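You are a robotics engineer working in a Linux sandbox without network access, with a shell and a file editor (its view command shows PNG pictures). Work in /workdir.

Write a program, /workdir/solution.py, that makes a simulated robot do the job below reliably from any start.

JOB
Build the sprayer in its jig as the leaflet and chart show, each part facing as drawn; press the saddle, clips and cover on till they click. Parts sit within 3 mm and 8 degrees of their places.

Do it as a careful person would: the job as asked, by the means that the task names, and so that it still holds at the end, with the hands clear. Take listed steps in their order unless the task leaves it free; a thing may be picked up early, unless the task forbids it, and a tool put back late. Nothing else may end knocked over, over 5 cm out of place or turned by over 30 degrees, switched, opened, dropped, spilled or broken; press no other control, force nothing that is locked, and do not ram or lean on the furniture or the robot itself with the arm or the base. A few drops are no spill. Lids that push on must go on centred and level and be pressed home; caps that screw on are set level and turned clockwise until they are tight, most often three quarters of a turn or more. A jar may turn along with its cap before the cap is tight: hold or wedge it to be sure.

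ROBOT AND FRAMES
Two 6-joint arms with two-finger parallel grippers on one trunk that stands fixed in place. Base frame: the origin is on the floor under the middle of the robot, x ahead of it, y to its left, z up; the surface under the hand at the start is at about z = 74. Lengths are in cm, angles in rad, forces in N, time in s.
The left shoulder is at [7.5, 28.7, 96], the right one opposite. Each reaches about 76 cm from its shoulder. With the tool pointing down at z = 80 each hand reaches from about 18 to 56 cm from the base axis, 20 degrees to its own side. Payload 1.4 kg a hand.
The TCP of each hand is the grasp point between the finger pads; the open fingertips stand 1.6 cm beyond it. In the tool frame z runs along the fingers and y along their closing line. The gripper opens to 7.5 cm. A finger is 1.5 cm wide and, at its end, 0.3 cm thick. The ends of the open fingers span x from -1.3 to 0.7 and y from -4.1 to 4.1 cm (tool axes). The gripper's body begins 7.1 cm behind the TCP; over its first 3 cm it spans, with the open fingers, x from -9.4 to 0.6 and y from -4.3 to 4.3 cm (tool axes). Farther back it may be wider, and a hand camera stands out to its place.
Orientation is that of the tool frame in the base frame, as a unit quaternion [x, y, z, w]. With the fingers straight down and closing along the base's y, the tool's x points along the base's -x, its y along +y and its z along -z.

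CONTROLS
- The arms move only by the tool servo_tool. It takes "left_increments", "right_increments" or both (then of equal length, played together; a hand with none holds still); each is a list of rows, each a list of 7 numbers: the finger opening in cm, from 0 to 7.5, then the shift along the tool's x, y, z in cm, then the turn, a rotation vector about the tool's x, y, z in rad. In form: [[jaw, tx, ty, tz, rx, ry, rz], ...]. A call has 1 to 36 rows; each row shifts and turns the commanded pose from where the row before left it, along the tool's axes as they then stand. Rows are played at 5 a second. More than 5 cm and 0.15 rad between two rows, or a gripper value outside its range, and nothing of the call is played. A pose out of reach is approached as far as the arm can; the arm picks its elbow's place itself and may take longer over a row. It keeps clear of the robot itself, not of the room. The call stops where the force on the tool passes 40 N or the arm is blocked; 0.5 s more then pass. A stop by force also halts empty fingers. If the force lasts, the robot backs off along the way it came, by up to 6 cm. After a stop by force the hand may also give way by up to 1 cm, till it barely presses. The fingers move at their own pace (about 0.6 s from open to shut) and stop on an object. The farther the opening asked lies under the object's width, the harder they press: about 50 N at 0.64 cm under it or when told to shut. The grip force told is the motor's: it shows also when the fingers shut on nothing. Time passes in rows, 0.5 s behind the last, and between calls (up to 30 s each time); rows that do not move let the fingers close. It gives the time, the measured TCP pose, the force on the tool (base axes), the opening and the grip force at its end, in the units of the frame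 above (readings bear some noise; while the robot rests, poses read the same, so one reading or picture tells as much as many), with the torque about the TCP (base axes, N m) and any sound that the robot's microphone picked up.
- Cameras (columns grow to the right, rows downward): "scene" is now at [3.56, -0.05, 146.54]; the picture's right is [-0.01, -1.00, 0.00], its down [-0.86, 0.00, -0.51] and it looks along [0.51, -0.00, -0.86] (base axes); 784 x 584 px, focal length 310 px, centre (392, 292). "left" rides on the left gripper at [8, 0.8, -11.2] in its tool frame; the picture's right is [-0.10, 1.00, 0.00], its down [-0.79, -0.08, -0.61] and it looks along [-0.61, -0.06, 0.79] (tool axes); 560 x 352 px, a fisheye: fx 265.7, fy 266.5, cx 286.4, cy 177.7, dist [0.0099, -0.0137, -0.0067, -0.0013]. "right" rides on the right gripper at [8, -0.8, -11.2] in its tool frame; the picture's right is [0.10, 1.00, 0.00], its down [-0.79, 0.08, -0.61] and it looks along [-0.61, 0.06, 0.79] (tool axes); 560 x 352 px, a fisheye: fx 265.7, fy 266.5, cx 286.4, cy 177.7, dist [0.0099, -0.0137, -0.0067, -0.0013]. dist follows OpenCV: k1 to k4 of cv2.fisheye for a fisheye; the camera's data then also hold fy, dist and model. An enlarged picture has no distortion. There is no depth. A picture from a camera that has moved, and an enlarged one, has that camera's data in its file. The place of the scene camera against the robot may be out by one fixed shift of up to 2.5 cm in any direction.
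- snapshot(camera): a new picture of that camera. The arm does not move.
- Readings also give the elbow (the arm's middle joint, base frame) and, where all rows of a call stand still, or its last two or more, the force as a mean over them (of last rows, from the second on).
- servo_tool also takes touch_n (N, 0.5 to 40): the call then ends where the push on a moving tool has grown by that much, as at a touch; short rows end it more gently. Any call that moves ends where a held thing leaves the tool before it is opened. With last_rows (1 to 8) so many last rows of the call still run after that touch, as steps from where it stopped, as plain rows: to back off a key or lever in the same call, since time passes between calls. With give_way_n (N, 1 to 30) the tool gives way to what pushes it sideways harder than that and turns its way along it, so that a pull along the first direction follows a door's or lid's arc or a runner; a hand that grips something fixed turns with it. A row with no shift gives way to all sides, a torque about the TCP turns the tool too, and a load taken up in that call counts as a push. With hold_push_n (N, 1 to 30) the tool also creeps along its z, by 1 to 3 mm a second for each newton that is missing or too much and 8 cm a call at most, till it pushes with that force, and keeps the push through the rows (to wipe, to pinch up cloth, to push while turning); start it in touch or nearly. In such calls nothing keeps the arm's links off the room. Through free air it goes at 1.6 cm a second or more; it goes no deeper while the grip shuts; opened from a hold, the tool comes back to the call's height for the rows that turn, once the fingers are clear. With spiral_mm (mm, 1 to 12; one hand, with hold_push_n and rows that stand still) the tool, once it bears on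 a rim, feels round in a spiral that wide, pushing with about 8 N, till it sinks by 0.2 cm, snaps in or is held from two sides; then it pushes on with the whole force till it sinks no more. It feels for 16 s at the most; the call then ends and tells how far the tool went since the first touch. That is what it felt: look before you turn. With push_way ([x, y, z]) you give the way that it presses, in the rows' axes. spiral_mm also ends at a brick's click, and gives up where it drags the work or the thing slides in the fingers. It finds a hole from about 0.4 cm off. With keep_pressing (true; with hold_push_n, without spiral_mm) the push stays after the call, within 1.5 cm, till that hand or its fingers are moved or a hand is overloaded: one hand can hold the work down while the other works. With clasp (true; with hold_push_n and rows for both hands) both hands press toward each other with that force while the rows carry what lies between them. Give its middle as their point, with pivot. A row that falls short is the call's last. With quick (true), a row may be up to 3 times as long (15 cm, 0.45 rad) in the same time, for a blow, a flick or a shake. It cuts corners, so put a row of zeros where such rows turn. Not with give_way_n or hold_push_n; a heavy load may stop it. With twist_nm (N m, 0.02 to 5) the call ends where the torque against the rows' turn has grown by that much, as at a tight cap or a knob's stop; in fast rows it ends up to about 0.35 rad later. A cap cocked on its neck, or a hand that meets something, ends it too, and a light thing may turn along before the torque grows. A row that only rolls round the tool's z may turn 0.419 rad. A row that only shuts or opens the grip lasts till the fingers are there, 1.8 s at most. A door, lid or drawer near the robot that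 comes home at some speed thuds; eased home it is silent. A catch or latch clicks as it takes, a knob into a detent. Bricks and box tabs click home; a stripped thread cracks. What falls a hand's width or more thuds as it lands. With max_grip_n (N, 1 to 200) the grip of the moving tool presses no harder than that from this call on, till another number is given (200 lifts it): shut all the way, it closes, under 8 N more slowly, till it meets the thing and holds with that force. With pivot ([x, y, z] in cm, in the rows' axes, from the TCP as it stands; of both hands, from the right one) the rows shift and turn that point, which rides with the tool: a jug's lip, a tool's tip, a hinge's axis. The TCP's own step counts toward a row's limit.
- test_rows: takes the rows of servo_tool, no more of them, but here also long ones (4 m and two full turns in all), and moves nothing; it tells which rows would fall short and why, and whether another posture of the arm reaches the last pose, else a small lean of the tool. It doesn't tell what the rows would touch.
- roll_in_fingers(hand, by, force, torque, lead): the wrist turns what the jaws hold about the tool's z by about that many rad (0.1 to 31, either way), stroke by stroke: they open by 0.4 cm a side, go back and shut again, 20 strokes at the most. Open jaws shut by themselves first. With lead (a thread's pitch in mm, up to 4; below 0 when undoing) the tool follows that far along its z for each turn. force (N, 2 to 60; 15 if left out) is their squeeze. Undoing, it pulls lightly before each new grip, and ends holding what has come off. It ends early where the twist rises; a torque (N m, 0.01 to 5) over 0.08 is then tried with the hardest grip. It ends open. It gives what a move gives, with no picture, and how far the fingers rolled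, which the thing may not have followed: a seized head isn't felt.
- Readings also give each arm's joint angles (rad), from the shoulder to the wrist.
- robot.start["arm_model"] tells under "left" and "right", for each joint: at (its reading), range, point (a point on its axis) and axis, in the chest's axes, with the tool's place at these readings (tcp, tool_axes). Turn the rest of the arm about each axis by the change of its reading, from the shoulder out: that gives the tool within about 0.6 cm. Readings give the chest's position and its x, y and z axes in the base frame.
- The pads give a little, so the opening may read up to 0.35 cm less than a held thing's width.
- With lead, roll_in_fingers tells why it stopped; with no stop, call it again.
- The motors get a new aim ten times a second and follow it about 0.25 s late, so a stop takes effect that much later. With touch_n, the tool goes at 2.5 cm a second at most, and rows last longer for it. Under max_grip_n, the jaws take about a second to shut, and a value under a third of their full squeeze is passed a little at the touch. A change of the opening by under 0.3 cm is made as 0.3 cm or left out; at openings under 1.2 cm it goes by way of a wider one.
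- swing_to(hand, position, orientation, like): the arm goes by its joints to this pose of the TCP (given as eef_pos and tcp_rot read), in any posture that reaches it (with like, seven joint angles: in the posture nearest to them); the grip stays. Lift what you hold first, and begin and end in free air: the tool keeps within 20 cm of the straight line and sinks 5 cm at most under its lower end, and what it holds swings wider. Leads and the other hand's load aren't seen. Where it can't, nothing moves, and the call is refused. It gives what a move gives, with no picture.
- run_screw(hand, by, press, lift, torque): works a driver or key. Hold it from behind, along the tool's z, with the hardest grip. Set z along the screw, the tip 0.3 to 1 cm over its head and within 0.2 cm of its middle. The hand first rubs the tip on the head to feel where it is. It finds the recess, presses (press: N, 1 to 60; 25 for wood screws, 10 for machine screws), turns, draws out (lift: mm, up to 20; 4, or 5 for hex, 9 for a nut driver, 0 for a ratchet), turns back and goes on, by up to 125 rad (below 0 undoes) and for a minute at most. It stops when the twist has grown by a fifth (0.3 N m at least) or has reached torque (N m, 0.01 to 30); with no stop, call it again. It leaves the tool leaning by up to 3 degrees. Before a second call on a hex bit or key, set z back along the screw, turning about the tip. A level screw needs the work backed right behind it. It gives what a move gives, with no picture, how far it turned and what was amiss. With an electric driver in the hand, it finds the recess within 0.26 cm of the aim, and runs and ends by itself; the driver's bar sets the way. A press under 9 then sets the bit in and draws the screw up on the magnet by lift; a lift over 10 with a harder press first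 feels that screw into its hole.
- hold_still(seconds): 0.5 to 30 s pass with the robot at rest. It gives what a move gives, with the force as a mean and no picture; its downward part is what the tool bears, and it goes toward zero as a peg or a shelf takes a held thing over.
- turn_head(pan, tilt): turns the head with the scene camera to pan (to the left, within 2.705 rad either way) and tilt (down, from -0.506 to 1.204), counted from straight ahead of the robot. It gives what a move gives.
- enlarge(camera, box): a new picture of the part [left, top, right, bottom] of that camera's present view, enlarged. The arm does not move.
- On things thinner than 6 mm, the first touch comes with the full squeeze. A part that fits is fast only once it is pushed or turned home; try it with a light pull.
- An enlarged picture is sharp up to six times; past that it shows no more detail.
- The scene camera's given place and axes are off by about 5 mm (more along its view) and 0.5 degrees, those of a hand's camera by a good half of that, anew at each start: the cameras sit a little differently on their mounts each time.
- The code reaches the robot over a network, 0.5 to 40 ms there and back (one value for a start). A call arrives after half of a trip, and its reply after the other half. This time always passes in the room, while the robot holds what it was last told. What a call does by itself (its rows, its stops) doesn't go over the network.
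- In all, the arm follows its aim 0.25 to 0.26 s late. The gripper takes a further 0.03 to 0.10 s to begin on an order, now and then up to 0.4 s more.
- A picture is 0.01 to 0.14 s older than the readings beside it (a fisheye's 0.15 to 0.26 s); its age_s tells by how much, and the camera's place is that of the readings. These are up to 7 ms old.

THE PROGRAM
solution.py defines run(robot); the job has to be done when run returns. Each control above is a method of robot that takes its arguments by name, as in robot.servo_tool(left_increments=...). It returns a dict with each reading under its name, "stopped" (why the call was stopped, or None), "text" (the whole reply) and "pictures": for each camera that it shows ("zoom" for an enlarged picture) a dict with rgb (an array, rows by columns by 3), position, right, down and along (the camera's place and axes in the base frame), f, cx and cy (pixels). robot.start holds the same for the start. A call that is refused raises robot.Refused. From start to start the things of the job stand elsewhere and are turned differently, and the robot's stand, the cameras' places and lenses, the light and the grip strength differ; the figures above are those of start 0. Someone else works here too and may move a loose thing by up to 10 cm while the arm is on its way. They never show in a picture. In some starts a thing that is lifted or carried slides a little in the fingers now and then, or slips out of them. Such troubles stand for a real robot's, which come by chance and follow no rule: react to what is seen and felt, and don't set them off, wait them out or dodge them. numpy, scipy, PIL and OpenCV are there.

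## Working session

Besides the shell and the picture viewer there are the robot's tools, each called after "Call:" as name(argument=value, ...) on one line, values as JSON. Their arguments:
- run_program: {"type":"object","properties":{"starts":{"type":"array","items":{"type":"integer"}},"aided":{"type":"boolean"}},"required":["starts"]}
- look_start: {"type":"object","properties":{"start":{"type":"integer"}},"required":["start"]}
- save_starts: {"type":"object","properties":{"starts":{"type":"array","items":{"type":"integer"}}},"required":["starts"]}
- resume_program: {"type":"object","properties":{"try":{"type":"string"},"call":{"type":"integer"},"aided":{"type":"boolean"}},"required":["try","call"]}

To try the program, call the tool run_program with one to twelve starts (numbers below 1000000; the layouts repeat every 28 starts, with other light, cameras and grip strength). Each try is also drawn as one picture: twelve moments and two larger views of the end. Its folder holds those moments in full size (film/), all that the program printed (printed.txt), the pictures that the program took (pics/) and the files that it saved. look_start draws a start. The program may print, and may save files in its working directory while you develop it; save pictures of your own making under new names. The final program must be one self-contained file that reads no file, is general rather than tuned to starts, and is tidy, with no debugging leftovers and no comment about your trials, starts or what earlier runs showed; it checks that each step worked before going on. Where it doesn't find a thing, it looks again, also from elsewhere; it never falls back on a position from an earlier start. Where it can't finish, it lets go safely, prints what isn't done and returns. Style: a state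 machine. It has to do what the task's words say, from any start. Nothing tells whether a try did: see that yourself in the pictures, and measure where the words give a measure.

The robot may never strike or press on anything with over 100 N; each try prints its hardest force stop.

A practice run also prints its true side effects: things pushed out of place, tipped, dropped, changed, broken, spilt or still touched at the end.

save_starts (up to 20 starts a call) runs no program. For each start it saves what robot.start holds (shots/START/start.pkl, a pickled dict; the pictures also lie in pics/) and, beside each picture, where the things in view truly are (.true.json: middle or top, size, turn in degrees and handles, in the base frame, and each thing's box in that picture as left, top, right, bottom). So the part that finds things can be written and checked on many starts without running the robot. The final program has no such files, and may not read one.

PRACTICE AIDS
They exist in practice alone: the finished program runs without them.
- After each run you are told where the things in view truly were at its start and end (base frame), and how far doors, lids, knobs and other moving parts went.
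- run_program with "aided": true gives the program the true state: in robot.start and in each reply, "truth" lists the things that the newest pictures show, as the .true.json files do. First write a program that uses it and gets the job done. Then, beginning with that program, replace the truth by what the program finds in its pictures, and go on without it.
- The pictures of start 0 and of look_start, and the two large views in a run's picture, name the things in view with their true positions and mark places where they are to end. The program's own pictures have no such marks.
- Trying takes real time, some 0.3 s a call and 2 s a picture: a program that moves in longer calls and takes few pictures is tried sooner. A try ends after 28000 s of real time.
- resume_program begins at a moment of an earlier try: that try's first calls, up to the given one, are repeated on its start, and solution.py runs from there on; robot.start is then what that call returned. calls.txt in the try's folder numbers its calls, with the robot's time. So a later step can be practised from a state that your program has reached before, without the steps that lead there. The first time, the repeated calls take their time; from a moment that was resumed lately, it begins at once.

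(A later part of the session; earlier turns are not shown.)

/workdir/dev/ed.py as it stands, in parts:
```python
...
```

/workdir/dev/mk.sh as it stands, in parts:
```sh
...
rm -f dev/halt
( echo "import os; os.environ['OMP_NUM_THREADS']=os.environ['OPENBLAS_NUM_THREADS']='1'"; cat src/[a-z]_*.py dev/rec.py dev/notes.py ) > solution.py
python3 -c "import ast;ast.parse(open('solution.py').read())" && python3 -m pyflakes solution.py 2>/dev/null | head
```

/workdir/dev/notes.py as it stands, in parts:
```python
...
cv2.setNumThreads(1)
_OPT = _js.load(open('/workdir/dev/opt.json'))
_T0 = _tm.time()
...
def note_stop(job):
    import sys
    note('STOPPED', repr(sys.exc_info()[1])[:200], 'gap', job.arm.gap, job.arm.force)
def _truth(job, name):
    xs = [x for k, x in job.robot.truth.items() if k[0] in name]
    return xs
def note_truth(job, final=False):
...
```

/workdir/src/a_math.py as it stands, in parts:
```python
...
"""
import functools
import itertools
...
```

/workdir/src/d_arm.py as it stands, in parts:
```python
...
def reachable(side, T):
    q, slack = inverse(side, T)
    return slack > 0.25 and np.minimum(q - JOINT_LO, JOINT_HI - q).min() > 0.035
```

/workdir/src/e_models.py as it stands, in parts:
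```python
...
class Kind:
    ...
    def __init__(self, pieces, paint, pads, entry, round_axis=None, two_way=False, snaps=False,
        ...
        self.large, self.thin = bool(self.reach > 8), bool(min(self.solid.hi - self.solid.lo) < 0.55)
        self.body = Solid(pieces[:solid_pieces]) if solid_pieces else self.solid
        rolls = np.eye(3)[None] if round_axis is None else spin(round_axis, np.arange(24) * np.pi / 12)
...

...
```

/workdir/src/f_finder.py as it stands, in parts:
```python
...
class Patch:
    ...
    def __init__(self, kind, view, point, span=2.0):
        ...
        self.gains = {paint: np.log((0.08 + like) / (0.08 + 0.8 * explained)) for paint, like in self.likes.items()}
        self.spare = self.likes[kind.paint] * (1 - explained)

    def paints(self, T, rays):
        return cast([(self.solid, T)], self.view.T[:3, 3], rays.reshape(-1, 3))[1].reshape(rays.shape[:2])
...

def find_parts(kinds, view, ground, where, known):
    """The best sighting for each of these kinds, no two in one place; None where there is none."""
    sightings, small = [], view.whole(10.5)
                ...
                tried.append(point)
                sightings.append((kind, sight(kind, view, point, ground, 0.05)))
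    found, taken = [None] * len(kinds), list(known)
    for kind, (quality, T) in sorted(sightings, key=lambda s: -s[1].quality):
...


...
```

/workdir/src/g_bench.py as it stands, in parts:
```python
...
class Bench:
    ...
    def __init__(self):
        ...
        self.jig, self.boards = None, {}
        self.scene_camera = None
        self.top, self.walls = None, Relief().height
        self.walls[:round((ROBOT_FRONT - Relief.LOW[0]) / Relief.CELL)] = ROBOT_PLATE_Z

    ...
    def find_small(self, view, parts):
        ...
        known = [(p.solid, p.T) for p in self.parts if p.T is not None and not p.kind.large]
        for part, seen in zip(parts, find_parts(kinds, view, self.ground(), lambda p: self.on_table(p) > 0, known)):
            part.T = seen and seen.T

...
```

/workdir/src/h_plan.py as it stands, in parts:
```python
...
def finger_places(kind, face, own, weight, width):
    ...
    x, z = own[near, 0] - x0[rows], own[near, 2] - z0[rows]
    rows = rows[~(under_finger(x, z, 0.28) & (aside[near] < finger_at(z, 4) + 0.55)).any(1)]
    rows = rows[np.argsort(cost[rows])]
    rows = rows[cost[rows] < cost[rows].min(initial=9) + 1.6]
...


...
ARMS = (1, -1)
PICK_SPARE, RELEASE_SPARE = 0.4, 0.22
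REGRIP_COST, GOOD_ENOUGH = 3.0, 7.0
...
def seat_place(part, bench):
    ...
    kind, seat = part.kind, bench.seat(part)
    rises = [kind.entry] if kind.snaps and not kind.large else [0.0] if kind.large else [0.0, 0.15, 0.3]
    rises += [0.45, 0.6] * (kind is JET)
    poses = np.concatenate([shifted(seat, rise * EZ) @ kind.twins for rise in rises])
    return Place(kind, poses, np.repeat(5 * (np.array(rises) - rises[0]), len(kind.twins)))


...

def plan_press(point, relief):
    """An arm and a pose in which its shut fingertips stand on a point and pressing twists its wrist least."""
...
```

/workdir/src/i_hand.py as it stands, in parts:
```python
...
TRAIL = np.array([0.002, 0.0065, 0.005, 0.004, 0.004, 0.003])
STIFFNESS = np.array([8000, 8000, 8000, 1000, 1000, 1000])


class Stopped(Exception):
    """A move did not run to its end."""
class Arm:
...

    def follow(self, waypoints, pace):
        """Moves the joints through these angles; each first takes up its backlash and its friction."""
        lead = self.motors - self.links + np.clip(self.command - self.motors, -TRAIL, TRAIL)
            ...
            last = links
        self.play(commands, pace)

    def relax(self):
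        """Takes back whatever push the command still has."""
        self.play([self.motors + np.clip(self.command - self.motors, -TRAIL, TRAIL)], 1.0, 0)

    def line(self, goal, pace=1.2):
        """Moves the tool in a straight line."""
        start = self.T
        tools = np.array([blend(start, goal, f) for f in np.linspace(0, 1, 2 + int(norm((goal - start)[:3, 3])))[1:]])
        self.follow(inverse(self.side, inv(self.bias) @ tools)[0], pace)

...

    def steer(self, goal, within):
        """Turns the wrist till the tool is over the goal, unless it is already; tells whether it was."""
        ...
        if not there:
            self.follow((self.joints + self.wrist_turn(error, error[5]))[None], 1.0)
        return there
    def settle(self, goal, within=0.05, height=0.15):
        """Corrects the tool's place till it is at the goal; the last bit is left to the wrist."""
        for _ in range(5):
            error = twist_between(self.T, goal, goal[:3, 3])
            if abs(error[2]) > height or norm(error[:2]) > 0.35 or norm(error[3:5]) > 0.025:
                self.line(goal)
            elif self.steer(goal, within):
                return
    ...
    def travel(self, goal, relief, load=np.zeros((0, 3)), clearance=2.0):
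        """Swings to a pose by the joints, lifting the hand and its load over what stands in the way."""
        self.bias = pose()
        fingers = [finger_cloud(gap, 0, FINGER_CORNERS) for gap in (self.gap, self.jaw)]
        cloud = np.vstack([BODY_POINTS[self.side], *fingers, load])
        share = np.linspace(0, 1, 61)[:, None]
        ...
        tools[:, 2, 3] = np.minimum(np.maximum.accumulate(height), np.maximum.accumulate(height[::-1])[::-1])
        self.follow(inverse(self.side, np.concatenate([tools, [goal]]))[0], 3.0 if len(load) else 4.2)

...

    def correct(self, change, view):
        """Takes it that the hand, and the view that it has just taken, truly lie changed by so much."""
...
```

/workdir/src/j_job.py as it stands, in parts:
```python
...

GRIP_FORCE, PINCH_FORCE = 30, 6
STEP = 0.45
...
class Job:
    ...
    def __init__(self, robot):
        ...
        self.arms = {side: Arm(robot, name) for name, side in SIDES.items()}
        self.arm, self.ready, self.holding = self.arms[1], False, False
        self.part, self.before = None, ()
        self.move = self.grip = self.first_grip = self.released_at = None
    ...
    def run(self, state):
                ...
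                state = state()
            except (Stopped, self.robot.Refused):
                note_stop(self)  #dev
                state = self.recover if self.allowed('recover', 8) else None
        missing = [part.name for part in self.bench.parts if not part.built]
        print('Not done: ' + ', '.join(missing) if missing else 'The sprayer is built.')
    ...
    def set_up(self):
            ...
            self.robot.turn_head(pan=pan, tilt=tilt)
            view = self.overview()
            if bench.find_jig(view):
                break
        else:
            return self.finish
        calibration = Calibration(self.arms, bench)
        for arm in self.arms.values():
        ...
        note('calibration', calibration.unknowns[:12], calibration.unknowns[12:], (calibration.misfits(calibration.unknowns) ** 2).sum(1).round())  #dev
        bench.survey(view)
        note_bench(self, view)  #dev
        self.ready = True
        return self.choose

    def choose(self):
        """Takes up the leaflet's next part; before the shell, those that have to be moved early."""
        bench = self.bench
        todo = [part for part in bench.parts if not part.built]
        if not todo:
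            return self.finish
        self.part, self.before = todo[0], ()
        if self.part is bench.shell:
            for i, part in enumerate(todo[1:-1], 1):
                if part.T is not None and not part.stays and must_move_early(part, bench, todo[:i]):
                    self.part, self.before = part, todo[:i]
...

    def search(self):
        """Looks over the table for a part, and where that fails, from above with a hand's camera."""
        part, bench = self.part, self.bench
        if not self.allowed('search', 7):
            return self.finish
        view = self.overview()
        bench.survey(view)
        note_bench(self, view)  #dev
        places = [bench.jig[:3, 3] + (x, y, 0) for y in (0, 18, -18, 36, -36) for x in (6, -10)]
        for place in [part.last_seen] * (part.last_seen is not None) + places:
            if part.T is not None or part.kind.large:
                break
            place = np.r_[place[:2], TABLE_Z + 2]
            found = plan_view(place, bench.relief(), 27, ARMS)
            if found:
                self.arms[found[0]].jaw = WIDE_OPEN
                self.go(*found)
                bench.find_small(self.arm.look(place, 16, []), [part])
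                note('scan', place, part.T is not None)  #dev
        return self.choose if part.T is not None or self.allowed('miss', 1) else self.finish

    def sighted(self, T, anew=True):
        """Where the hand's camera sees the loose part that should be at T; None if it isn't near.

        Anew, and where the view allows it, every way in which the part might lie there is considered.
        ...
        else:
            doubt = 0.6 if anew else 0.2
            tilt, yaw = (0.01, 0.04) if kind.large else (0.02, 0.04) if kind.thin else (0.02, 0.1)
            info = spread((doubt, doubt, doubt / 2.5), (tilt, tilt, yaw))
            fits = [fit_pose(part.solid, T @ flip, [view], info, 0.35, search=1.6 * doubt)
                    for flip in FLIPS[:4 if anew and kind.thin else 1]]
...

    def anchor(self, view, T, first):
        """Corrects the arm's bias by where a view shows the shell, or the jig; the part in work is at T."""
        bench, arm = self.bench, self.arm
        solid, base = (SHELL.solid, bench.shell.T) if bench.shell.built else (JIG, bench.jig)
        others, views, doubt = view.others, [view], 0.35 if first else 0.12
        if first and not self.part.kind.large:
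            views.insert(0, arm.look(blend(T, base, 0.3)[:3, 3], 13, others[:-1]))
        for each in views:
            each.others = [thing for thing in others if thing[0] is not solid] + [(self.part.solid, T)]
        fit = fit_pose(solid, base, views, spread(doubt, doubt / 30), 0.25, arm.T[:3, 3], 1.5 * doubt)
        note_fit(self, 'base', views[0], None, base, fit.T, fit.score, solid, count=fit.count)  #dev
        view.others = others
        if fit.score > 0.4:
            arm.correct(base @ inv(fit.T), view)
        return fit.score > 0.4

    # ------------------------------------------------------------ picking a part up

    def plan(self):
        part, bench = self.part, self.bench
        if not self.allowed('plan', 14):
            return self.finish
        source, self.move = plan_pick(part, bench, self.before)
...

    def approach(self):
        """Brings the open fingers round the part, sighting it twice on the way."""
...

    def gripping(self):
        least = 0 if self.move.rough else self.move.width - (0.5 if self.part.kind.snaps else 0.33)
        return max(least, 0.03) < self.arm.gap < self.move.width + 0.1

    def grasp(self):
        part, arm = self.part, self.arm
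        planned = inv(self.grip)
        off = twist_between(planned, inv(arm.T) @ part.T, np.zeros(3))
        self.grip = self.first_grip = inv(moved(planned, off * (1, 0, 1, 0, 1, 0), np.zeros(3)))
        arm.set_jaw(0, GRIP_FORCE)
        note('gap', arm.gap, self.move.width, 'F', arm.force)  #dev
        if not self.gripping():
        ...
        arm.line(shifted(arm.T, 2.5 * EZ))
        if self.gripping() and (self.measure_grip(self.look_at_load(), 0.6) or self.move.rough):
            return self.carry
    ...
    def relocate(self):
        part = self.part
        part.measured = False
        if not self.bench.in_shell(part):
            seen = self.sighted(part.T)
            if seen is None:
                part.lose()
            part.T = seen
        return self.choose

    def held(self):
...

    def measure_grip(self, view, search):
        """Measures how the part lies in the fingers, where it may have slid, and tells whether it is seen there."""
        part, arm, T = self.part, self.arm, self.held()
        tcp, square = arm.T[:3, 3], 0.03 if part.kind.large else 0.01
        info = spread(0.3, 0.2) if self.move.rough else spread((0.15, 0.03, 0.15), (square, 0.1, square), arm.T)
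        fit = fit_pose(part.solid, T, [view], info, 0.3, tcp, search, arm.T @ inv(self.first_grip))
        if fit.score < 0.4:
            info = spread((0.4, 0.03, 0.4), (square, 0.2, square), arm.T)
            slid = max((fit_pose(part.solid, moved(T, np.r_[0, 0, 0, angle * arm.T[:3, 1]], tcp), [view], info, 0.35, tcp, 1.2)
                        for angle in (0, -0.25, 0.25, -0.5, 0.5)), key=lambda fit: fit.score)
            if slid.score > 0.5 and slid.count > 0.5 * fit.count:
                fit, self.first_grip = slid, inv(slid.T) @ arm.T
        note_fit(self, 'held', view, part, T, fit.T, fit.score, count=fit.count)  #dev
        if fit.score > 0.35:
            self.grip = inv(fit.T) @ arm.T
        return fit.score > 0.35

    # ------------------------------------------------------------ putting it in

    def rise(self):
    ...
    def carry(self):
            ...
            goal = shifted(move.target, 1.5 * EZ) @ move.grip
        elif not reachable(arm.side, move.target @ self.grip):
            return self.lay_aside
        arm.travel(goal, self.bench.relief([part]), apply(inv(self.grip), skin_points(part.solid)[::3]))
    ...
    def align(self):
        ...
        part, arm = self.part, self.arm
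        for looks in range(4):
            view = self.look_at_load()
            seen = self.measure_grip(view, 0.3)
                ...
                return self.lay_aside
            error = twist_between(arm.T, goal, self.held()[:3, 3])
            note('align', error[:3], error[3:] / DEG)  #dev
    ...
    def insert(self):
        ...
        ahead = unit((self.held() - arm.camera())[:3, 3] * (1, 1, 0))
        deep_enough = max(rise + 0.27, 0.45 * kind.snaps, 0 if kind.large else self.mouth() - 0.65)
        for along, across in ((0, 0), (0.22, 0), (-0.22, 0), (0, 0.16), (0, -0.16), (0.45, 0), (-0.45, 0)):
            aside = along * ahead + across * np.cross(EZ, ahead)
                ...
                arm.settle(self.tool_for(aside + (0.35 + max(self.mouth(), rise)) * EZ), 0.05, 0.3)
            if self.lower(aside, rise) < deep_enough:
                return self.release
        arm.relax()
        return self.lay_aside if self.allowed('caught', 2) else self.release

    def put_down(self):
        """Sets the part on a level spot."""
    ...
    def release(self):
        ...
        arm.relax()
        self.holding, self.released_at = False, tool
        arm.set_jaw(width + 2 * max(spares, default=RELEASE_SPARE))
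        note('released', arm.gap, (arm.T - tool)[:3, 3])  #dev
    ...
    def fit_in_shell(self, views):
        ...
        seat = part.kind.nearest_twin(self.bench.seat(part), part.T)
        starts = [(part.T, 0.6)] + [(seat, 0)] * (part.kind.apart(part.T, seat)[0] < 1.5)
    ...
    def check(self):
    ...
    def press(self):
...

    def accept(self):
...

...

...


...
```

```bash
cd /workdir; cp -r src /tmp/src_025; cat > /tmp/e1.py <<'EOF'
import sys; sys.path.insert(0,'/workdir/dev')
from ed import *
sub('d','''    return slack > 0.25 and np.minimum(q - JOINT_LO, JOINT_HI - q).min() > 0.035''',
'''    return (slack > 0.25) & (np.minimum(q - JOINT_LO, JOINT_HI - q).min(-1) > 0.035)''')
# ---- hand
sub('i','''STIFFNESS = np.array([8000, 8000, 8000, 1000, 1000, 1000])
''','''STIFFNESS = np.array([8000, 8000, 8000, 1000, 1000, 1000])
LEANS = np.array([moved(pose(), np.r_[0, 0, 0, angle * DEG * unit(axis)], 0.8 * EZ)
                  for angle in range(8) for axis in itertools.product((0, -1, 1), repeat=3) if any(axis)])
''')
sub('i','''    def follow(self, waypoints, pace):
        """Moves the joints through these angles; each first takes up its backlash and its friction."""''',
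'''    def follow(self, waypoints, pace, learn=0.0):
        """Moves the joints through these angles; each first takes up its backlash and its friction.

        In free air, a share of what they miss is learnt as an error in where their command is believed to be.
        """''')
sub('i','''        self.play(commands, pace)

    def relax''','''        self.play(commands, pace)
        self.command = self.command - learn * np.clip(last - self.links, -0.008, 0.008)

    def attainable(self, goal):
        """The goal, leaned about the fingertips as little as it takes for the arm to reach it."""
        tools = goal @ LEANS
        return tools[reachable(self.side, inv(self.bias) @ tools).argmax()]

    def relax''')
sub('i','''    def line(self, goal, pace=1.2):
        """Moves the tool in a straight line."""
        start = self.T
''','''    def line(self, goal, pace=1.2, learn=0.0):
        """Moves the tool in a straight line."""
        start, goal = self.T, self.attainable(goal)
''')
sub('i','''inv(self.bias) @ tools)[0], pace)''','''inv(self.bias) @ tools)[0], pace, learn)''')
sub('i','''    def steer(self, goal, within):''','''    def steer(self, goal, within, learn=0.0):''')
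sub('i','''error[5]))[None], 1.0)''','''error[5]))[None], 1.0, learn)''')
sub('i','''        for _ in range(5):
            error = twist_between(self.T, goal, goal[:3, 3])''','''        goal = self.attainable(goal)
        for _ in range(5):
            error = twist_between(self.T, goal, goal[:3, 3])''')
sub('i','''                self.line(goal)
            elif self.steer(goal, within):''','''                self.line(goal, learn=0.4)
            elif self.steer(goal, within, 0.6):''')
sub('i','''        self.bias = pose()
        fingers =''','''        self.bias = pose()
        goal = self.attainable(goal)
        fingers =''')
sub('i','''3.0 if len(load) else 4.2)''','''3.0 if len(load) else 4.2, 0.3)''')
sub('i','''    def correct(self, change, view):''','''    def press(self, point, force):
        """Presses down on a point, harder step by step, till something clicks or this force is reached."""
        touching, self.clicks = self.command, 0
        with contextlib.suppress(Stopped):
            for _ in range(math.ceil(force / 4)):
                if not self.clicks and self.force[2] < force:
                    self.push(-4.0 * EZ, point)
                    note('push', (self.T[:3, 3] - point), self.force, self.clicks)  #dev
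        self.play([touching], 1.0)
        return self.clicks > 0

    def correct(self, change, view):''')
sub('a','import functools','import contextlib\nimport functools')

# ---- plan
sub('h','''    rows = rows[~(under_finger(x, z, 0.28) & (aside[near] < finger_at(z, 4) + 0.55)).any(1)]
''','''    beside = aside[near] < finger_at(z, 4) + 0.55
    cost[rows] += 1.0 * (under_finger(x, z, 0.5) & beside).any(1)
    rows = rows[~(under_finger(x, z, 0.28) & beside).any(1)]
''')
sub('h','''    rises = [kind.entry] if kind.snaps and not kind.large else [0.0] if kind.large else [0.0, 0.15, 0.3]
    rises += [0.45, 0.6] * (kind is JET)
''','''    rises = [0.0] if kind.large else [0.0, 0.15, 0.3, 0.45, 0.6][:5 if kind is JET else 4 if kind.snaps else 3]
''')
sub('h','np.repeat(5 * (np.array(rises) - rises[0]), len(kind.twins))','np.repeat(5 * np.array(rises), len(kind.twins))')
between('h','def plan_press',None,'''def plan_press(point, relief, across):
    """An arm and a pose in which its fingertips stand on a point and pressing twists its wrist least.

    Tips that bear on both sides of the point, in the direction across, are preferred.
    """
    options, tips = [], finger_cloud(PRESS_GAP, 0, FINGER_CORNERS[:4])
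    yaw, tilt = (a.ravel() * DEG for a in np.meshgrid(np.arange(0, 360, 15), np.arange(-30, 46, 5)))
    for side in ARMS:
        rots = np.concatenate([tool_turns(side, point), rz(yaw) @ ry(-tilt) @ DOWN])
        corners = tips @ np.swapaxes(rots, 1, 2)
        bearing = np.exp(-(corners[..., 2:] - corners[..., 2:].min(1, keepdims=True)) / 0.08)
        bearing /= bearing.sum(1, keepdims=True)
        offsets = (corners * bearing).sum(1)
        stance = np.sqrt((((corners - offsets[:, None]) @ across) ** 2 * bearing[..., 0]).sum(1))
        offsets[:, 2] = corners[..., 2].min(1)
        tools = pose(rots, point - offsets)
        _, joints, axes = chain(side, inverse(side, tools)[0])
        levers = np.linalg.norm(np.cross(axes, point - joints)[:, 3:, 2], axis=1)
        cost = (posture_cost(side, tools, relief) + 0.25 * levers - 10 * np.minimum(stance, 0.35)
                + finger_cost(shifted(tools, 0.3 * EZ), np.full(len(tools), PRESS_GAP), 0, relief))
        options.append((cost.min(), side, tools[cost.argmin()]))
    cost, side, tool = min(options, key=lambda option: option[0])
    return (side, tool) if np.isfinite(cost) else None
''')
sub('h','PICK_SPARE, RELEASE_SPARE = 0.4, 0.22','PICK_SPARE, RELEASE_SPARE, PRESS_GAP = 0.4, 0.22, 0.45')

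# ---- finder
sub('f','''        self.spare = self.likes[kind.paint] * (1 - explained)
''','''        self.spare = self.likes[kind.paint] * (1 - explained)
        self.likes[kind.paint] *= 1 - 0.5 * explained
''')
sub('f','''def find_parts(kinds, view, ground, where, known):
    """The best sighting for each of these kinds, no two in one place; None where there is none."""''',
'''def find_parts(kinds, view, ground, where, known, ghosts):
    """The best sighting for each of these kinds, no two in one place; None where there is none.

    ghosts are the kinds and places of sightings that did not hold up; the like of them counts for less.
    """''')
sub('f','''                sightings.append((kind, sight(kind, view, point, ground, 0.05)))
''','''                quality, T = sight(kind, view, point, ground, 0.05)
                refuted = sum(other is kind and norm(place - T[:3, 3]) < 1.5 for other, place in ghosts) if quality else 0
                sightings.append((kind, Sighting(quality * 0.6 ** refuted, T)))
''')
sub('g','''        for part, seen in zip(parts, find_parts(kinds, view, self.ground(), lambda p: self.on_table(p) > 0, known)):
''','''        found = find_parts(kinds, view, self.ground(), lambda p: self.on_table(p) > 0, known, self.ghosts)
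        for part, seen in zip(parts, found):
''')
sub('g','''        self.scene_camera = None
''','''        self.scene_camera, self.ghosts = None, []
''')

# ---- job
sub('j','GRIP_FORCE, PINCH_FORCE = 30, 6','GRIP_FORCE, ARCH_FORCE, PINCH_FORCE, PRESS_FORCE = 30, 12, 6, 30')
sub('j','''        self.arm, self.ready, self.holding = self.arms[1], False, False
''','''        self.arm, self.ready, self.holding, self.ending = self.arms[1], False, False, False
''')
sub('j','''            except (Stopped, self.robot.Refused):
                note_stop(self)  #dev
                state = self.recover if self.allowed('recover', 8) else None
''','''            except (Stopped, self.robot.Refused, ValueError):
                note_stop(self)  #dev
                self.ending |= not self.allowed('recover', 8)
                state = self.recover if not self.ending or self.allowed('end', 4) else None
''')
sub('j','''        bench.survey(view)
        note_bench(self, view)  #dev
        self.ready = True
        return self.choose
''','''        self.ready = True
        return self.survey

    def survey(self):
        """Finds where all loose things lie now."""
        view = self.overview()
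        self.bench.survey(view)
        note_bench(self, view)  #dev
        return self.choose
''')
sub('j','''            view = self.overview()
            if bench.find_jig(view):
                break
        else:
            return self.finish
''','''            view = self.overview()
            if bench.find_jig(view):
                break
        else:
            return self.finish
''')
sub('j','''        if not todo:
            return self.finish''','''        if not todo or self.ending:
            return self.finish''')
sub('j','''                if part.T is not None and not part.stays and must_move_early(part, bench, todo[:i]):''',
'''                if not part.stays and (part.T is None or must_move_early(part, bench, todo[:i])):''')
between('j','    def search(self):','    def sighted(','''    def search(self):
        """Looks over the table for a part; where that fails, at its seat, and from above with a hand's camera."""
        part, bench = self.part, self.bench
        if not self.allowed('search', 8):
            return self.finish
        self.survey()
        if part.T is None and self.released_at is not None and self.allowed('search seat', 1):
            part.T = bench.seat(part)
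            return self.check
        places = [bench.jig[:3, 3] + (x, y, 0) for y in (0, 18, -18, 36, -36) for x in (6, -10)]
        for place in [part.last_seen] * (part.last_seen is not None) + places:
            if part.T is not None or part.kind.large:
                break
            place = np.r_[place[:2], TABLE_Z + 2]
            found = plan_view(place, bench.relief(), 27, ARMS)
            if found:
                self.arms[found[0]].jaw = WIDE_OPEN
                self.go(*found)
                bench.find_small(self.arm.look(place, 16, []), [part])
                note('scan', place, part.T is not None)  #dev
        part.stays |= part.T is None
        return self.choose if part.T is not None or self.allowed('miss', 2) else self.finish

''')
between('j','''            doubt = 0.6 if anew else 0.2
''','''            fits = [fit_pose(part.solid, T @ flip''','''            doubt, turns = 0.6 if anew else 0.2, np.array([0.02, 0.02, 0.04 if kind.large or kind.thin else 0.1])
            if kind.large:
                turns[:2] = 0.01
            elif kind.thin and kind.levelled(T)[1] > 0.05:
                turns[:2] += 0.15 * np.abs(np.cross(EZ, T[:3, kind.flat_axis]))[:2]
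            info = spread((doubt, doubt, doubt / 2.5), turns)
''')
sub('e','''        self.body =''','''        self.flat_axis = np.argmin(self.solid.hi - self.solid.lo)
        self.body =''')
sub('j','part.T[:3, np.argmin(part.solid.hi - part.solid.lo)] * kind.thin','part.T[:3, kind.flat_axis] * kind.thin')
between('j','    def anchor(self','    # ------------------------------------------------------------ picking','''    def anchor(self, view, T, first):
        """Corrects the arm's bias by where a view shows the shell, or the jig; the part in work is at T."""
        bench, arm = self.bench, self.arm
        marks = [(SHELL.solid, bench.shell.T)] * bench.shell.built + [(JIG, bench.jig)]
        others, views = view.others, [view]
        if first and not self.part.kind.large:
            views.insert(0, arm.look(blend(T, marks[0][1], 0.3)[:3, 3], 13, others[:-1]))
        best = (0.0, None)
        for (solid, base), doubt in itertools.product(marks, (0.35, 1.3)) if first else [(marks[0], 0.12)]:
            if best[0] < 0.5:
                for each in views:
                    each.others = [thing for thing in others if thing[0] is not solid] + [(self.part.solid, T)]
                fit = fit_pose(solid, base, views, spread(doubt, doubt / 30), 0.25, arm.T[:3, 3], 1.5 * doubt)
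                note_fit(self, 'base', views[0], None, base, fit.T, fit.score, solid, count=fit.count)  #dev
                if fit.score > best[0] + 0.07:
                    best = fit.score, base @ inv(fit.T)
        view.others = others
        if best[0] > 0.37:
            arm.correct(best[1], view)
        return best[0] > 0.37

''')
between('j','    def approach(self):','    def gripping(','''    def opening(self, tool):
        """The widest opening for which there is room round the part."""
        relief, least = self.bench.relief(), self.move.width + 2 * PICK_SPARE
        extras = [more for more in (0.25, 0.5) if relief.sunk(apply(tool, finger_cloud(least, more + 0.25)), 0.2) < 0]
        return min(WIDE_OPEN, least + 2 * max(extras, default=0))

    def approach(self):
        """Brings the open fingers round the part, sighting it twice on the way."""
        part, depth = self.part, grip_depth(self.part, self.grip)
        arm = self.arms[self.move.side]
        arm.jaw = self.opening(part.T @ self.grip)
        self.go(arm.side, backed_off(part.T @ self.grip, depth + 2.5, 1.0))
        for last in (False, True):
            seen = self.sighted(part.T, not last)
            if seen is None:
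                part.failures.append((arm.side, self.grip))
                self.bench.ghosts.append((part.kind, part.T[:3, 3]))
                part.lose()
                return self.search
            shift, angle = part.kind.apart(seen, part.T)
            part.T = seen
            if shift > 1.0 or angle > 0.2:
                return self.plan
            arm.reach(backed_off(seen @ self.grip, depth), 0.1 if last else 0.3, 0.35)
        arm.reach(part.T @ self.grip, 0.08, 0.1)
        miss = (arm.T - part.T @ self.grip)[:3, 3]
        note('reach', miss, arm.force, 'open', arm.jaw - self.move.width)  #dev
        if 0.15 < miss[2] < 0.55 and norm(miss[:2]) > 0.15:
            arm.relax()
            part.T = shifted(part.T, miss[2] * EZ)
            arm.reach(shifted(part.T @ self.grip, 0.1 * EZ), 0.08, 0.15)
            miss = (arm.T - part.T @ self.grip)[:3, 3]
            note('reach again', miss, arm.force)  #dev
        return self.grasp if norm(miss) < 0.45 else self.let_go

''')
sub('j','max(least, 0.03) < self.arm.gap','max(least, 0.015) < self.arm.gap')
sub('j','''        arm.set_jaw(0, GRIP_FORCE)
''','''        arm.set_jaw(0, ARCH_FORCE if part.kind in (CLIP, SADDLE) else GRIP_FORCE)
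''')
sub('j','''        if self.gripping() and (self.measure_grip(self.look_at_load(), 0.6) or self.move.rough):''',
'''        if self.measure_grip(self.look_at_load(), 0.6) or self.move.rough:''')
between('j','    def measure_grip(','    # ------------------------------------------------------------ putting','''    def measure_grip(self, view, search):
        """Measures how the part lies in the fingers, where it may have slid, and tells whether it is seen there."""
        part, arm, T = self.part, self.arm, self.held()
        tcp, square, pitch = arm.T[:3, 3], *((0.03, 0.1) if part.kind.large else (0.01, 0.015))
        info = spread(0.3, 0.2) if self.move.rough else spread((0.12, 0.03, 0.12), (square, pitch, square), arm.T)
        fit = fit_pose(part.solid, T, [view], info, 0.3, tcp, search, arm.T @ inv(self.first_grip))
        if fit.score < 0.5:
            info = spread((0.4, 0.03, 0.4), (square, 0.15, square), arm.T)
            starts = [moved(T, np.r_[0, 0, 0, angle * arm.T[:3, 1]], tcp) for angle in (0, -0.25, 0.25, -0.5, 0.5)]
            slid = max((fit_pose(part.solid, start, [view], info, 0.35, tcp, 1.2) for start in starts), key=lambda fit: fit.score)
            if slid.score > max(0.42, fit.score + 0.17) and slid.count > 0.6 * fit.count:
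                note('SLID', fit.score, slid.score)  #dev
                fit, self.first_grip = slid, inv(slid.T) @ arm.T
        note_fit(self, 'held', view, part, T, fit.T, fit.score, count=fit.count)  #dev
        if fit.score > 0.3:
            self.grip = inv(fit.T) @ arm.T
        return fit.score > 0.16

''')
sub('j','''        elif not reachable(arm.side, move.target @ self.grip):
''','''        elif not reachable(arm.side, move.target @ self.grip @ LEANS[:len(LEANS) * 3 // 4]).any():
''')
between('j','''        for looks in range(4):
            view = self.look_at_load()''','''            error = twist_between(arm.T, goal, self.held()''','''        anchored = False
        for looks in range(4):
            view = self.look_at_load()
            if not self.measure_grip(view, 0.3) and not looks and self.allowed('unseen', 1):
                return self.lay_aside
            anchored |= self.anchor(view, self.held(), not anchored)
            goal = arm.attainable(self.tool_for((0.35 + max(self.mouth(), self.rise())) * EZ))
''')
sub('j','''        part, arm = self.part, self.arm
        anchored = False
''','''        part, arm, anchored = self.part, self.arm, False
''')
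sub('j','''        deep_enough = max(rise + 0.27, 0.45 * kind.snaps, 0 if kind.large else self.mouth() - 0.65)
''','''        deep_enough = max(rise + 0.27, 0.45 * kind.snaps, 0 if kind.large else self.mouth() - 0.65, 0.6 * (not self.mouth()))
''')
sub('j','''            if self.lower(aside, rise) < deep_enough:
                return self.release
''','''            if self.lower(aside, rise) < deep_enough:
                return self.snap if kind in (CLIP, SADDLE) and rise < 0.1 else self.release
''')
sub('j','''    def put_down(self):''','''    def snap(self):
        """Presses a clip or the saddle home while the fingers still keep it upright."""
        self.arm.set_jaw(0, GRIP_FORCE)
        self.part.clicked |= self.arm.press(self.held()[:3, 3], 24)
        note_truth(self)  #dev
        return self.release

    def put_down(self):''')
sub('j','''        self.holding, self.released_at = False, tool
''','''        self.holding, self.released_at = False, tool if self.move.stop == 'seat' else None
''')
sub('j','''        part.measured = False
        if not self.bench.in_shell(part):
            seen = self.sighted(part.T)
            if seen is None:
                part.lose()
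            part.T = seen
        return self.choose
''','''        part.measured = False
        if not self.bench.in_shell(part):
            seen = self.sighted(part.T)
            if seen is None:
                part.lose()
            part.T = seen
        return self.survey if part is self.bench.shell and self.tries[part.name, 'caught'] else self.choose
''')
sub('j','(part.kind.apart(part.T, seat)[0] < 1.5)','(part.kind.apart(part.T, seat)[0] < 3)')
between('j','''        """Presses the part down with shut''','''    def accept(''','''        """Presses the part down with the fingertips: one that snaps till it clicks, any other lightly."""
        part, bench, kind = self.part, self.bench, self.part.kind
        T = kind.nearest_twin(part.T, bench.seat(part))
        for spot in kind.press_at:
            point = apply(T, spot)
            found = plan_press(point, bench.relief(), T[:3, kind.flat_axis] * (kind in (CLIP, SADDLE)))
            if not found:
                continue
            side, tool = found
            arm = self.arms[side]
            arm.jaw = PRESS_GAP
            self.go(side, shifted(tool, 2 * EZ))
            note('press', arm.name, _desc(side, tool))  #dev
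            self.look_at_part()
            arm.reach(shifted(tool, 0.5 * EZ), 0.06, 0.2)
            arm.line(shifted(tool, -0.1 * EZ), 0.5)
            note('touch', (arm.T - tool)[:3, 3], arm.force)  #dev
            clicked = arm.press(point, PRESS_FORCE if kind.snaps else 4)
            arm.line(shifted(tool, 2 * EZ))
            note_truth(self)  #dev
            if clicked:
                part.clicked = True
                break
        self.arm.set_jaw(4.0)
        return self.check

''')
between('j','''    def recover(self):''','''    def finish(''','''    def recover(self):
        """After a move that was stopped: lifts the hand, and goes on with its load or looks for the part."""
        part, arm, bench = self.part, self.arm, self.bench
        arm.resume()
        if self.holding and self.gripping():
            arm.line(shifted(arm.T, 1.5 * EZ))
            return self.carry if self.allowed('carry on', 1) and not self.ending else self.lay_aside
        if self.holding:
            T, self.holding = self.held(), False
            part.T = shifted(T, bench.relief([part]).sunk(apply(T, part.solid.corners)) * EZ)
        arm.line(backed_off(arm.T, 2.0, 2.0))
        if not self.ready:
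            return self.finish if self.ending else self.set_up
        if part is not None and part.T is not None and not part.built:
            part.measured = False
            if not bench.in_shell(part):
                part.lose()
        return self.choose

''')
sub('dev/notes.py',"""    note('STOPPED', repr(sys.exc_info()[1])[:200], 'gap', job.arm.gap, job.arm.force)
""","""    note('STOPPED', repr(sys.exc_info()[1])[:200], 'gap', job.arm.gap, job.arm.force)
    if not isinstance(sys.exc_info()[1], Stopped):
        import traceback; note('TRACE', traceback.format_exc()[-700:])
""")
EOF
python3 /tmp/e1.py && dev/mk.sh && sed -n 1,30p src/a_math.py; sed -n 90,130p dev/notes.py; grep -n "def spread" -A8 src/*.py; grep -n "def moved" -A6 src/a_math.py
```

```text
"""Builds the mist sprayer in its jig with two arms.

The parts, the jig and the grippers are described by small solid models. Every pose is
measured by fitting these models to the edges in the cameras' pictures. A state machine
takes the leaflet's steps in order: find, plan, pick, (turn over), seat, press, check.
Lengths are in cm, angles in rad, forces in N.
"""
import contextlib
import functools
import itertools
import math
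import re
from collections import Counter, namedtuple

import cv2
import numpy as np
from scipy.linalg import block_diag
from scipy.spatial.transform import Rotation

# ---------------------------------------------------------------- rigid motions

EX, EY, EZ = np.eye(3)
DEG = math.pi / 180


def pose(rot=np.eye(3), at=(0, 0, 0)):
    """A 4 x 4 rigid motion, or a stack of them."""
    rot, at = np.asarray(rot), np.asarray(at)
    T = np.zeros(np.broadcast_shapes(rot.shape[:-2], at.shape[:-1]) + (4, 4))
    T[..., :3, :3], T[..., :3, 3], T[..., 3, 3] = rot, at, 1
    if not isinstance(sys.exc_info()[1], Stopped):
        import traceback; note('TRACE', traceback.format_exc()[-700:])
def _truth(job, name):
    xs = [x for k, x in job.robot.truth.items() if k[0] in name]
    return xs
def note_truth(job, final=False):
    p = job.part; sh = _truth(job, 'lower shell')
    if not sh: return
    sh = sh[0]; S = pose(rz((sh['yaw'] + 90) * DEG), sh['centre']) @ pose(at=-SHELL.solid.middle - (.1, .07, -.1))
    want = np.array(SEATS.get(p.name, (0, 0, 0))) + p.solid.middle
    if p is job.bench.shell: return note('TRUTH shell', sh['centre'], sh['yaw'], sh['tilt'])
    xs = [(apply(inv(S), x['centre']) - want, x) for x in _truth(job, p.name)]
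    if xs:
        d, x = min(xs, key=lambda a: norm(a[0]))
        note('FINAL' if final else 'TRUTH', p.name, d, 'yaw %.0f tilt %d' % (x['yaw'] - sh['yaw'], x['tilt']))
_KNOWN = ('t:', 'left', 'right', 'chest', 'head')
def note_reply(reply):
    extra = [l for l in reply['text'].split('\n') if not l.startswith(_KNOWN)]
    if extra or reply['stopped']: note('REPLY', reply['t'], reply['stopped'], [k for k in reply if not k.startswith(_KNOWN + ('truth', 'stopped', 'text')) and k != 't'], extra)
_SIZE = [0]
def note_size(x): _SIZE[0] = x
def true_of(job, name):
    return ' '.join('%s y%.0f t%d' % (x['centre'], x['yaw'], x['tilt']) for x in job.robot.last.get('truth') or [] if name in x['name'])
src/a_math.py:118:def spread(shift, rot, axes=None):
src/a_math.py-119-    """Information matrix of a pose known to within these standard deviations."""
src/a_math.py-120-    info = np.diag(1 / np.r_[np.ones(3) * shift, np.ones(3) * rot] ** 2)
src/a_math.py-121-    if axes is None:
src/a_math.py-122-        return info
src/a_math.py-123-    B = np.kron(np.eye(2), axes[:3, :3])
src/a_math.py-124-    return B @ info @ B.T
src/a_math.py-125-
src/a_math.py-126-
102:def moved(T, twist, pivot):
103-    """T after a turn twist[3:] about the pivot and a shift twist[:3]."""
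104-    rot = turn(twist[3:])
105-    return pose(rot, pivot - rot @ pivot + twist[:3]) @ T
106-
107-
108-def twist_between(A, B, pivot):
```

```bash
cd /workdir; cat > /tmp/e2.py <<'EOF'
import sys; sys.path.insert(0,'/workdir/dev')
from ed import *
between('j','''            doubt, turns = 0.6 if anew''','''            fits = [fit_pose(part.solid, T @ flip''','''            doubt, turns = 0.6 if anew else 0.2, (0.01, 0.01, 0.04) if kind.large else (0.02, 0.02, 0.04 if kind.thin else 0.1)
            info = spread((doubt, doubt, doubt / 2.5), turns)
            if kind.thin and kind.levelled(T)[1] > 0.05:
                info = spread((doubt, doubt, doubt / 2.5), 0.03 + 0.15 * np.eye(3)[1 - kind.flat_axis], T)
''')
sub('j','''            view = self.overview()
            if bench.find_jig(view):''','''            if bench.find_jig(self.overview()):''')
EOF
python3 /tmp/e2.py; dev/mk.sh; cat dev/t_find.py; sed -n 1,200p dev/lib.py | grep -n "^def \|^class " ; cat dev/t_plan.py
```

```text
import sys;sys.path.insert(0,'/workdir/dev')
from lib import *
def compare(b,truth,v=None):
    ims=[];D=[];out=[]
    for p in b.parts:
        tr=[x for x in truth if x['name'] in p.name]
        if p.T is None or not tr: out.append((p.name,None,'' if tr else 'no truth'));continue
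        c=p.middle();x=min(tr,key=lambda x:norm(c-x['centre']));D.append(c-x['centre'])
        R=p.T[:3,:3];yaw=math.atan2(R[1,0],R[0,0])/DEG-90;tilt=math.acos(np.clip(R[2,2],-1,1))/DEG
        if p.kind.round_axis is None:
            dy=(yaw-x['yaw']+180)%360-180
            if len(p.kind.twins)==2: dy=(dy+90)%180-90
            bad=abs(tilt-x['tilt'])>6 or (abs(dy)>6 and x['tilt']<60)
        else:
            a=R[:,p.kind.round_axis];yaw=math.atan2(a[1],a[0])/DEG-(180 if p.kind.round_axis else 90);dy=(yaw-x['yaw']+180)%360-180
            if len(p.kind.twins)==48: dy=(dy+90)%180-90
            bad=abs(dy)>6
        out.append((p.name,D[-1],'dyaw %.0f tilt %.0f/%d'%(dy,tilt,x['tilt']) if bad else ''))
    m=np.median(D,0);print('  offset',m,end=' ')
    for n,d,s in out:
        if d is None or s or norm(d-m)>.6: print('|',n,None if d is None else (d-m).round(1),s,end=' ')
    print()
if __name__=='__main__':
  for run in sys.argv[1:]:
    v,truth=mosaic_view(run);b=Bench();t=time.time();b.find_jig(v);b.survey(v);print(run,round(time.time()-t),end='')
    pickle.dump((b.jig,b.boards,b.top,b.walls,[p.T for p in b.parts]),open('/tmp/bench_%s.pkl'%run.split('start')[1],'wb'))
    compare(b,truth)
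7:def draw(view,things,k=1,col=(255,0,0),img=None,gain=1):
15:def bundle(build,par,free,obs,reaches=(.3,.2,.12,.08,.05,.04),psig=.3,verbose=True,others=None):
48:def autogain(rgb):
53:def V(f):
55:def calls(run):
68:def pic(p):
71:def Q(r,h): return np.array(r[h+'_joint angles'])[[0,1,3,4,5,6]]
72:def mosaic_of(run):
79:def mosaic_view(run):
85:def runname(a): return glob.glob('/workdir/runs/%s*'%a)[0].split('/')[-1]
86:def fits(run):
91:class Recorder: pass
94:def note(*a): print('   ',*map(_fmt,a))
95:def state(run,n):
98:def offs(run): return int(open('/workdir/runs/%s/log.txt'%runname(run)).read().split()[0])
100:def view_of(run,n,what=None):
107:def scene_of(run,k=0):
112:class Replay:
import sys;sys.path.insert(0,'/workdir/dev')
from lib import *
def loadb(n):
    b=Bench();b.jig,b.boards,b.top,b.walls,Ts=pickle.load(open('/tmp/bench_%s.pkl'%n,'rb'))
    for p,T in zip(b.parts,Ts):p.T=T
    return b
def truthb(n):
    J,tr=pickle.load(open('/tmp/truth20.pkl','rb'))[n];b=loadb('28');b.jig=pose(at=(*J[:2,3],75));used=[]
    sh=int(round((J[0,3]-51.6)/.4));b.top=np.roll(b.top,sh,0);w=np.roll(b.walls,4*sh+30,0);w[:400]=b.walls[:400];w[-100:]=104;b.walls=w
    for p in b.parts:
        x=[x for x in tr if x['name'] in p.name and x not in used]
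        if not x: p.T=None;continue
        x=x[0];used.append(x);R=rz((x['yaw']+90)*DEG)
        if x['tilt']>60 and p.kind.round_axis is None: R=R@(rx(np.pi/2) if p.kind is SADDLE else ry(np.pi/2))
        p.T=p.kind.lying(R,[*(np.array(x['centre'])-R@p.solid.middle)[:2],max(74,x['foot_top_z'][0])])
    for sd,p,off in((1,b.parts[6],(-2.6,2.5,1.6)),(-1,b.parts[10],(0,4.6,1.3))): b.boards[sd]=p.T@pose(at=-np.array(off))
    g=b.ground()
    for p in b.parts[1:-1]:
        if p.T is not None: p.T=shifted(p.T,EZ*g.sunk(apply(p.T,p.solid.corners)))
    return b
def desc(side,T):
    q,s=inverse(side,T);return 't%2.0f az%4.0f r%2.0f sl%4.1f'%(angle_between(T[:3,2],-EZ)/DEG,math.atan2(T[1,2],T[0,2])/DEG,abs(math.asin(T[2,1]))/DEG,s)
def show(p,src,m,t):
    if m is None: print('  %-14s NONE at %s %.1fs'%(p.name,p.T[:3,3].round(1),t));return
    print('  %-14s %s %s w%.1f c%4.1f | %s | %s | %s %.1fs'%(p.name,src[:2,3].round(),'LR'[m.side<0],m.width,m.cost,desc(m.side,src@m.grip),desc(m.side,m.target@m.grip),m.stop if m.stop=='seat' else m.stop+'R'*m.rough+str(m.target[:2,3].round()),t))
def rest(p,T): return p.kind.lying(p.kind.levelled(T)[0][:3,:3],[*T[:2,3],apply(T,p.solid.corners)[:,2].min()])
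def sim(b,limit=7.5):
    moves=0;t0=time.time();early=[]
    for i,p in enumerate(b.parts[1:-1],1):
        if p.T is not None and must_move_early(p,b,b.parts[:i]):
            t=time.time();src,m=plan_pick(p,b,b.parts[:i]);moves+=1;early.append(p.name.split()[-1])
            if m is None or m.rough or m.cost>limit+8: print(' clear',end='');show(p,src,m,time.time()-t)
            if m:p.T=rest(p,m.target)
    for p in b.parts:
        for k in range(4 if p.T is not None else 0):
            t=time.time();src,m=plan_pick(p,b,());moves+=1
            if m is None or m.rough or m.cost>limit+6*(m.stop!='seat') or k>1 or limit==0: show(p,src,m,time.time()-t)
            if m is None or m.stop=='seat':break
            p.T=rest(p,m.target) if m.stop=='table' else m.target
        p.T=b.seat(p);p.built=True
    print('  moves',moves,early,'%.0fs'%(time.time()-t0),flush=True)
if __name__=='__main__':
  for n in sys.argv[2:]:
    b=truthb(int(n)) if int(n)<20 else loadb(n);print('bench',n,b.jig[:2,3].round(),flush=True);sim(b,float(sys.argv[1]))
```

```bash
cd /workdir; grep -n "choose\|plan " runs/025_start3/log.txt | sed -n 22,40p | cut -c1-70; (python3 dev/t_find.py 025_start16 025_start2 025_start4 025_start9 025_start10 025_start3 > /tmp/find.txt 2>&1 &) ; dev/mk.sh '{"resume":["025_start3",688],"stop":"motor saddle"}'
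```

```text
299:350 t=541 real=617 plan lamp board
337:389 t=591 real=677 choose lamp board
338:389 t=591 real=677 plan trigger switch
350:407 t=617 real=700 choose trigger switch
351:407 t=617 real=700 plan trigger switch
386:450 t=672 real=757 choose trigger switch
387:450 t=672 real=757 plan battery cell
420:489 t=724 real=814 choose battery cell
421:489 t=724 real=814 plan charging board
432:501 t=743 real=830 choose charging board
433:501 t=743 real=830 plan charging board
468:537 t=783 real=876 choose charging board
469:537 t=783 real=876 plan control board
508:573 t=830 real=934 choose control board
509:573 t=830 real=934 plan far cell clip
527:595 t=861 real=967 choose far cell clip
528:595 t=861 real=967 plan far cell clip
590:668 t=967 real=1089 choose far cell clip
591:668 t=967 real=1089 plan near cell clip
```

```bash
cd /workdir; dev/mk.sh '{"resume":["025_start3",573],"stop":"motor saddle"}'; ls runs/025_start3/states | grep 573
```

```text
00573.pkl
```

Call:
resume_program(try="025_start3", call=573, aided=true)

```text
start 3: the program ran to its end; ended at 1336 s after 325 calls; force stops 0; side effects: none; picture: runs/026_start3/film.png
truly, at the start (base frame, cm): lower shell middle [56.0, 19.8, 75.8], turned -97.0 degrees; pump motor middle [49.7, 42.2, 75.3], turned 25.0 degrees; water pump middle [28.3, -9.4, 75.3], turned -134.0 degrees; inline filter middle [63.5, -5.6, 74.9], turned -103.0 degrees; inlet valve middle [37.8, 33.1, 75.5], turned -8.0 degrees; lamp board middle [28.9, 30.3, 76.4], turned -86.0 degrees; brass jet middle [27.6, 33.4, 75.6], turned -21.0 degrees; battery cell middle [45.0, -7.4, 75.9], turned -145.0 degrees; control board middle [33.9, -30.8, 76.1], turned -90.0 degrees; charging board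 middle [36.5, -36.9, 76.1], turned -90.0 degrees; trigger switch middle [29.9, -54.0, 75.1], turned 134.0 degrees; motor saddle middle [30.2, 8.6, 74.6], turned 171.0 degrees; cell clip middle [26.2, -35.3, 74.6], turned -113.0 degrees; cell clip middle [55.8, -21.6, 74.6], turned 49.0 degrees; vented cover middle [54.1, -36.1, 75.3], turned -89.0 degrees; kitting board middle [33.9, -35.4, 75.0], turned -90.0 degrees
truly, at the end (base frame, cm): lower shell middle [46.0, -3.1, 77.3], turned -90.0 degrees; pump motor middle [51.9, 3.3, 78.0], turned -90.0 degrees; water pump middle [51.9, -1.3, 78.1], turned -90.0 degrees; inline filter middle [52.0, -5.4, 78.0], turned -90.0 degrees; inlet valve middle [51.2, -9.0, 78.2], turned -90.0 degrees; lamp board middle [51.9, -11.0, 78.0], turned -90.0 degrees; brass jet middle [51.9, -12.8, 77.9], turned -90.0 degrees; battery cell middle [42.7, 4.4, 78.2], turned -90.0 degrees; control board middle [42.9, -2.1, 78.0], turned -90.0 degrees; charging board middle [37.7, 1.6, 78.0], turned -90.0 degrees; trigger switch middle [48.1, 0.9, 78.3], turned -90.0 degrees; motor saddle middle [52.0, 3.6, 78.6], turned 91.0 degrees; cell clip middle [44.2, 4.5, 78.5], turned 89.0 degrees; cell clip middle [41.2, 4.5, 78.5], turned 90.0 degrees; vented cover middle [54.1, -36.1, 75.3], turned -89.0 degrees; leaflet middle [79.1, 19.7, 87.3], turned -87.0 degrees
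halted
calls 898 sim 1335.6 real 1237
```

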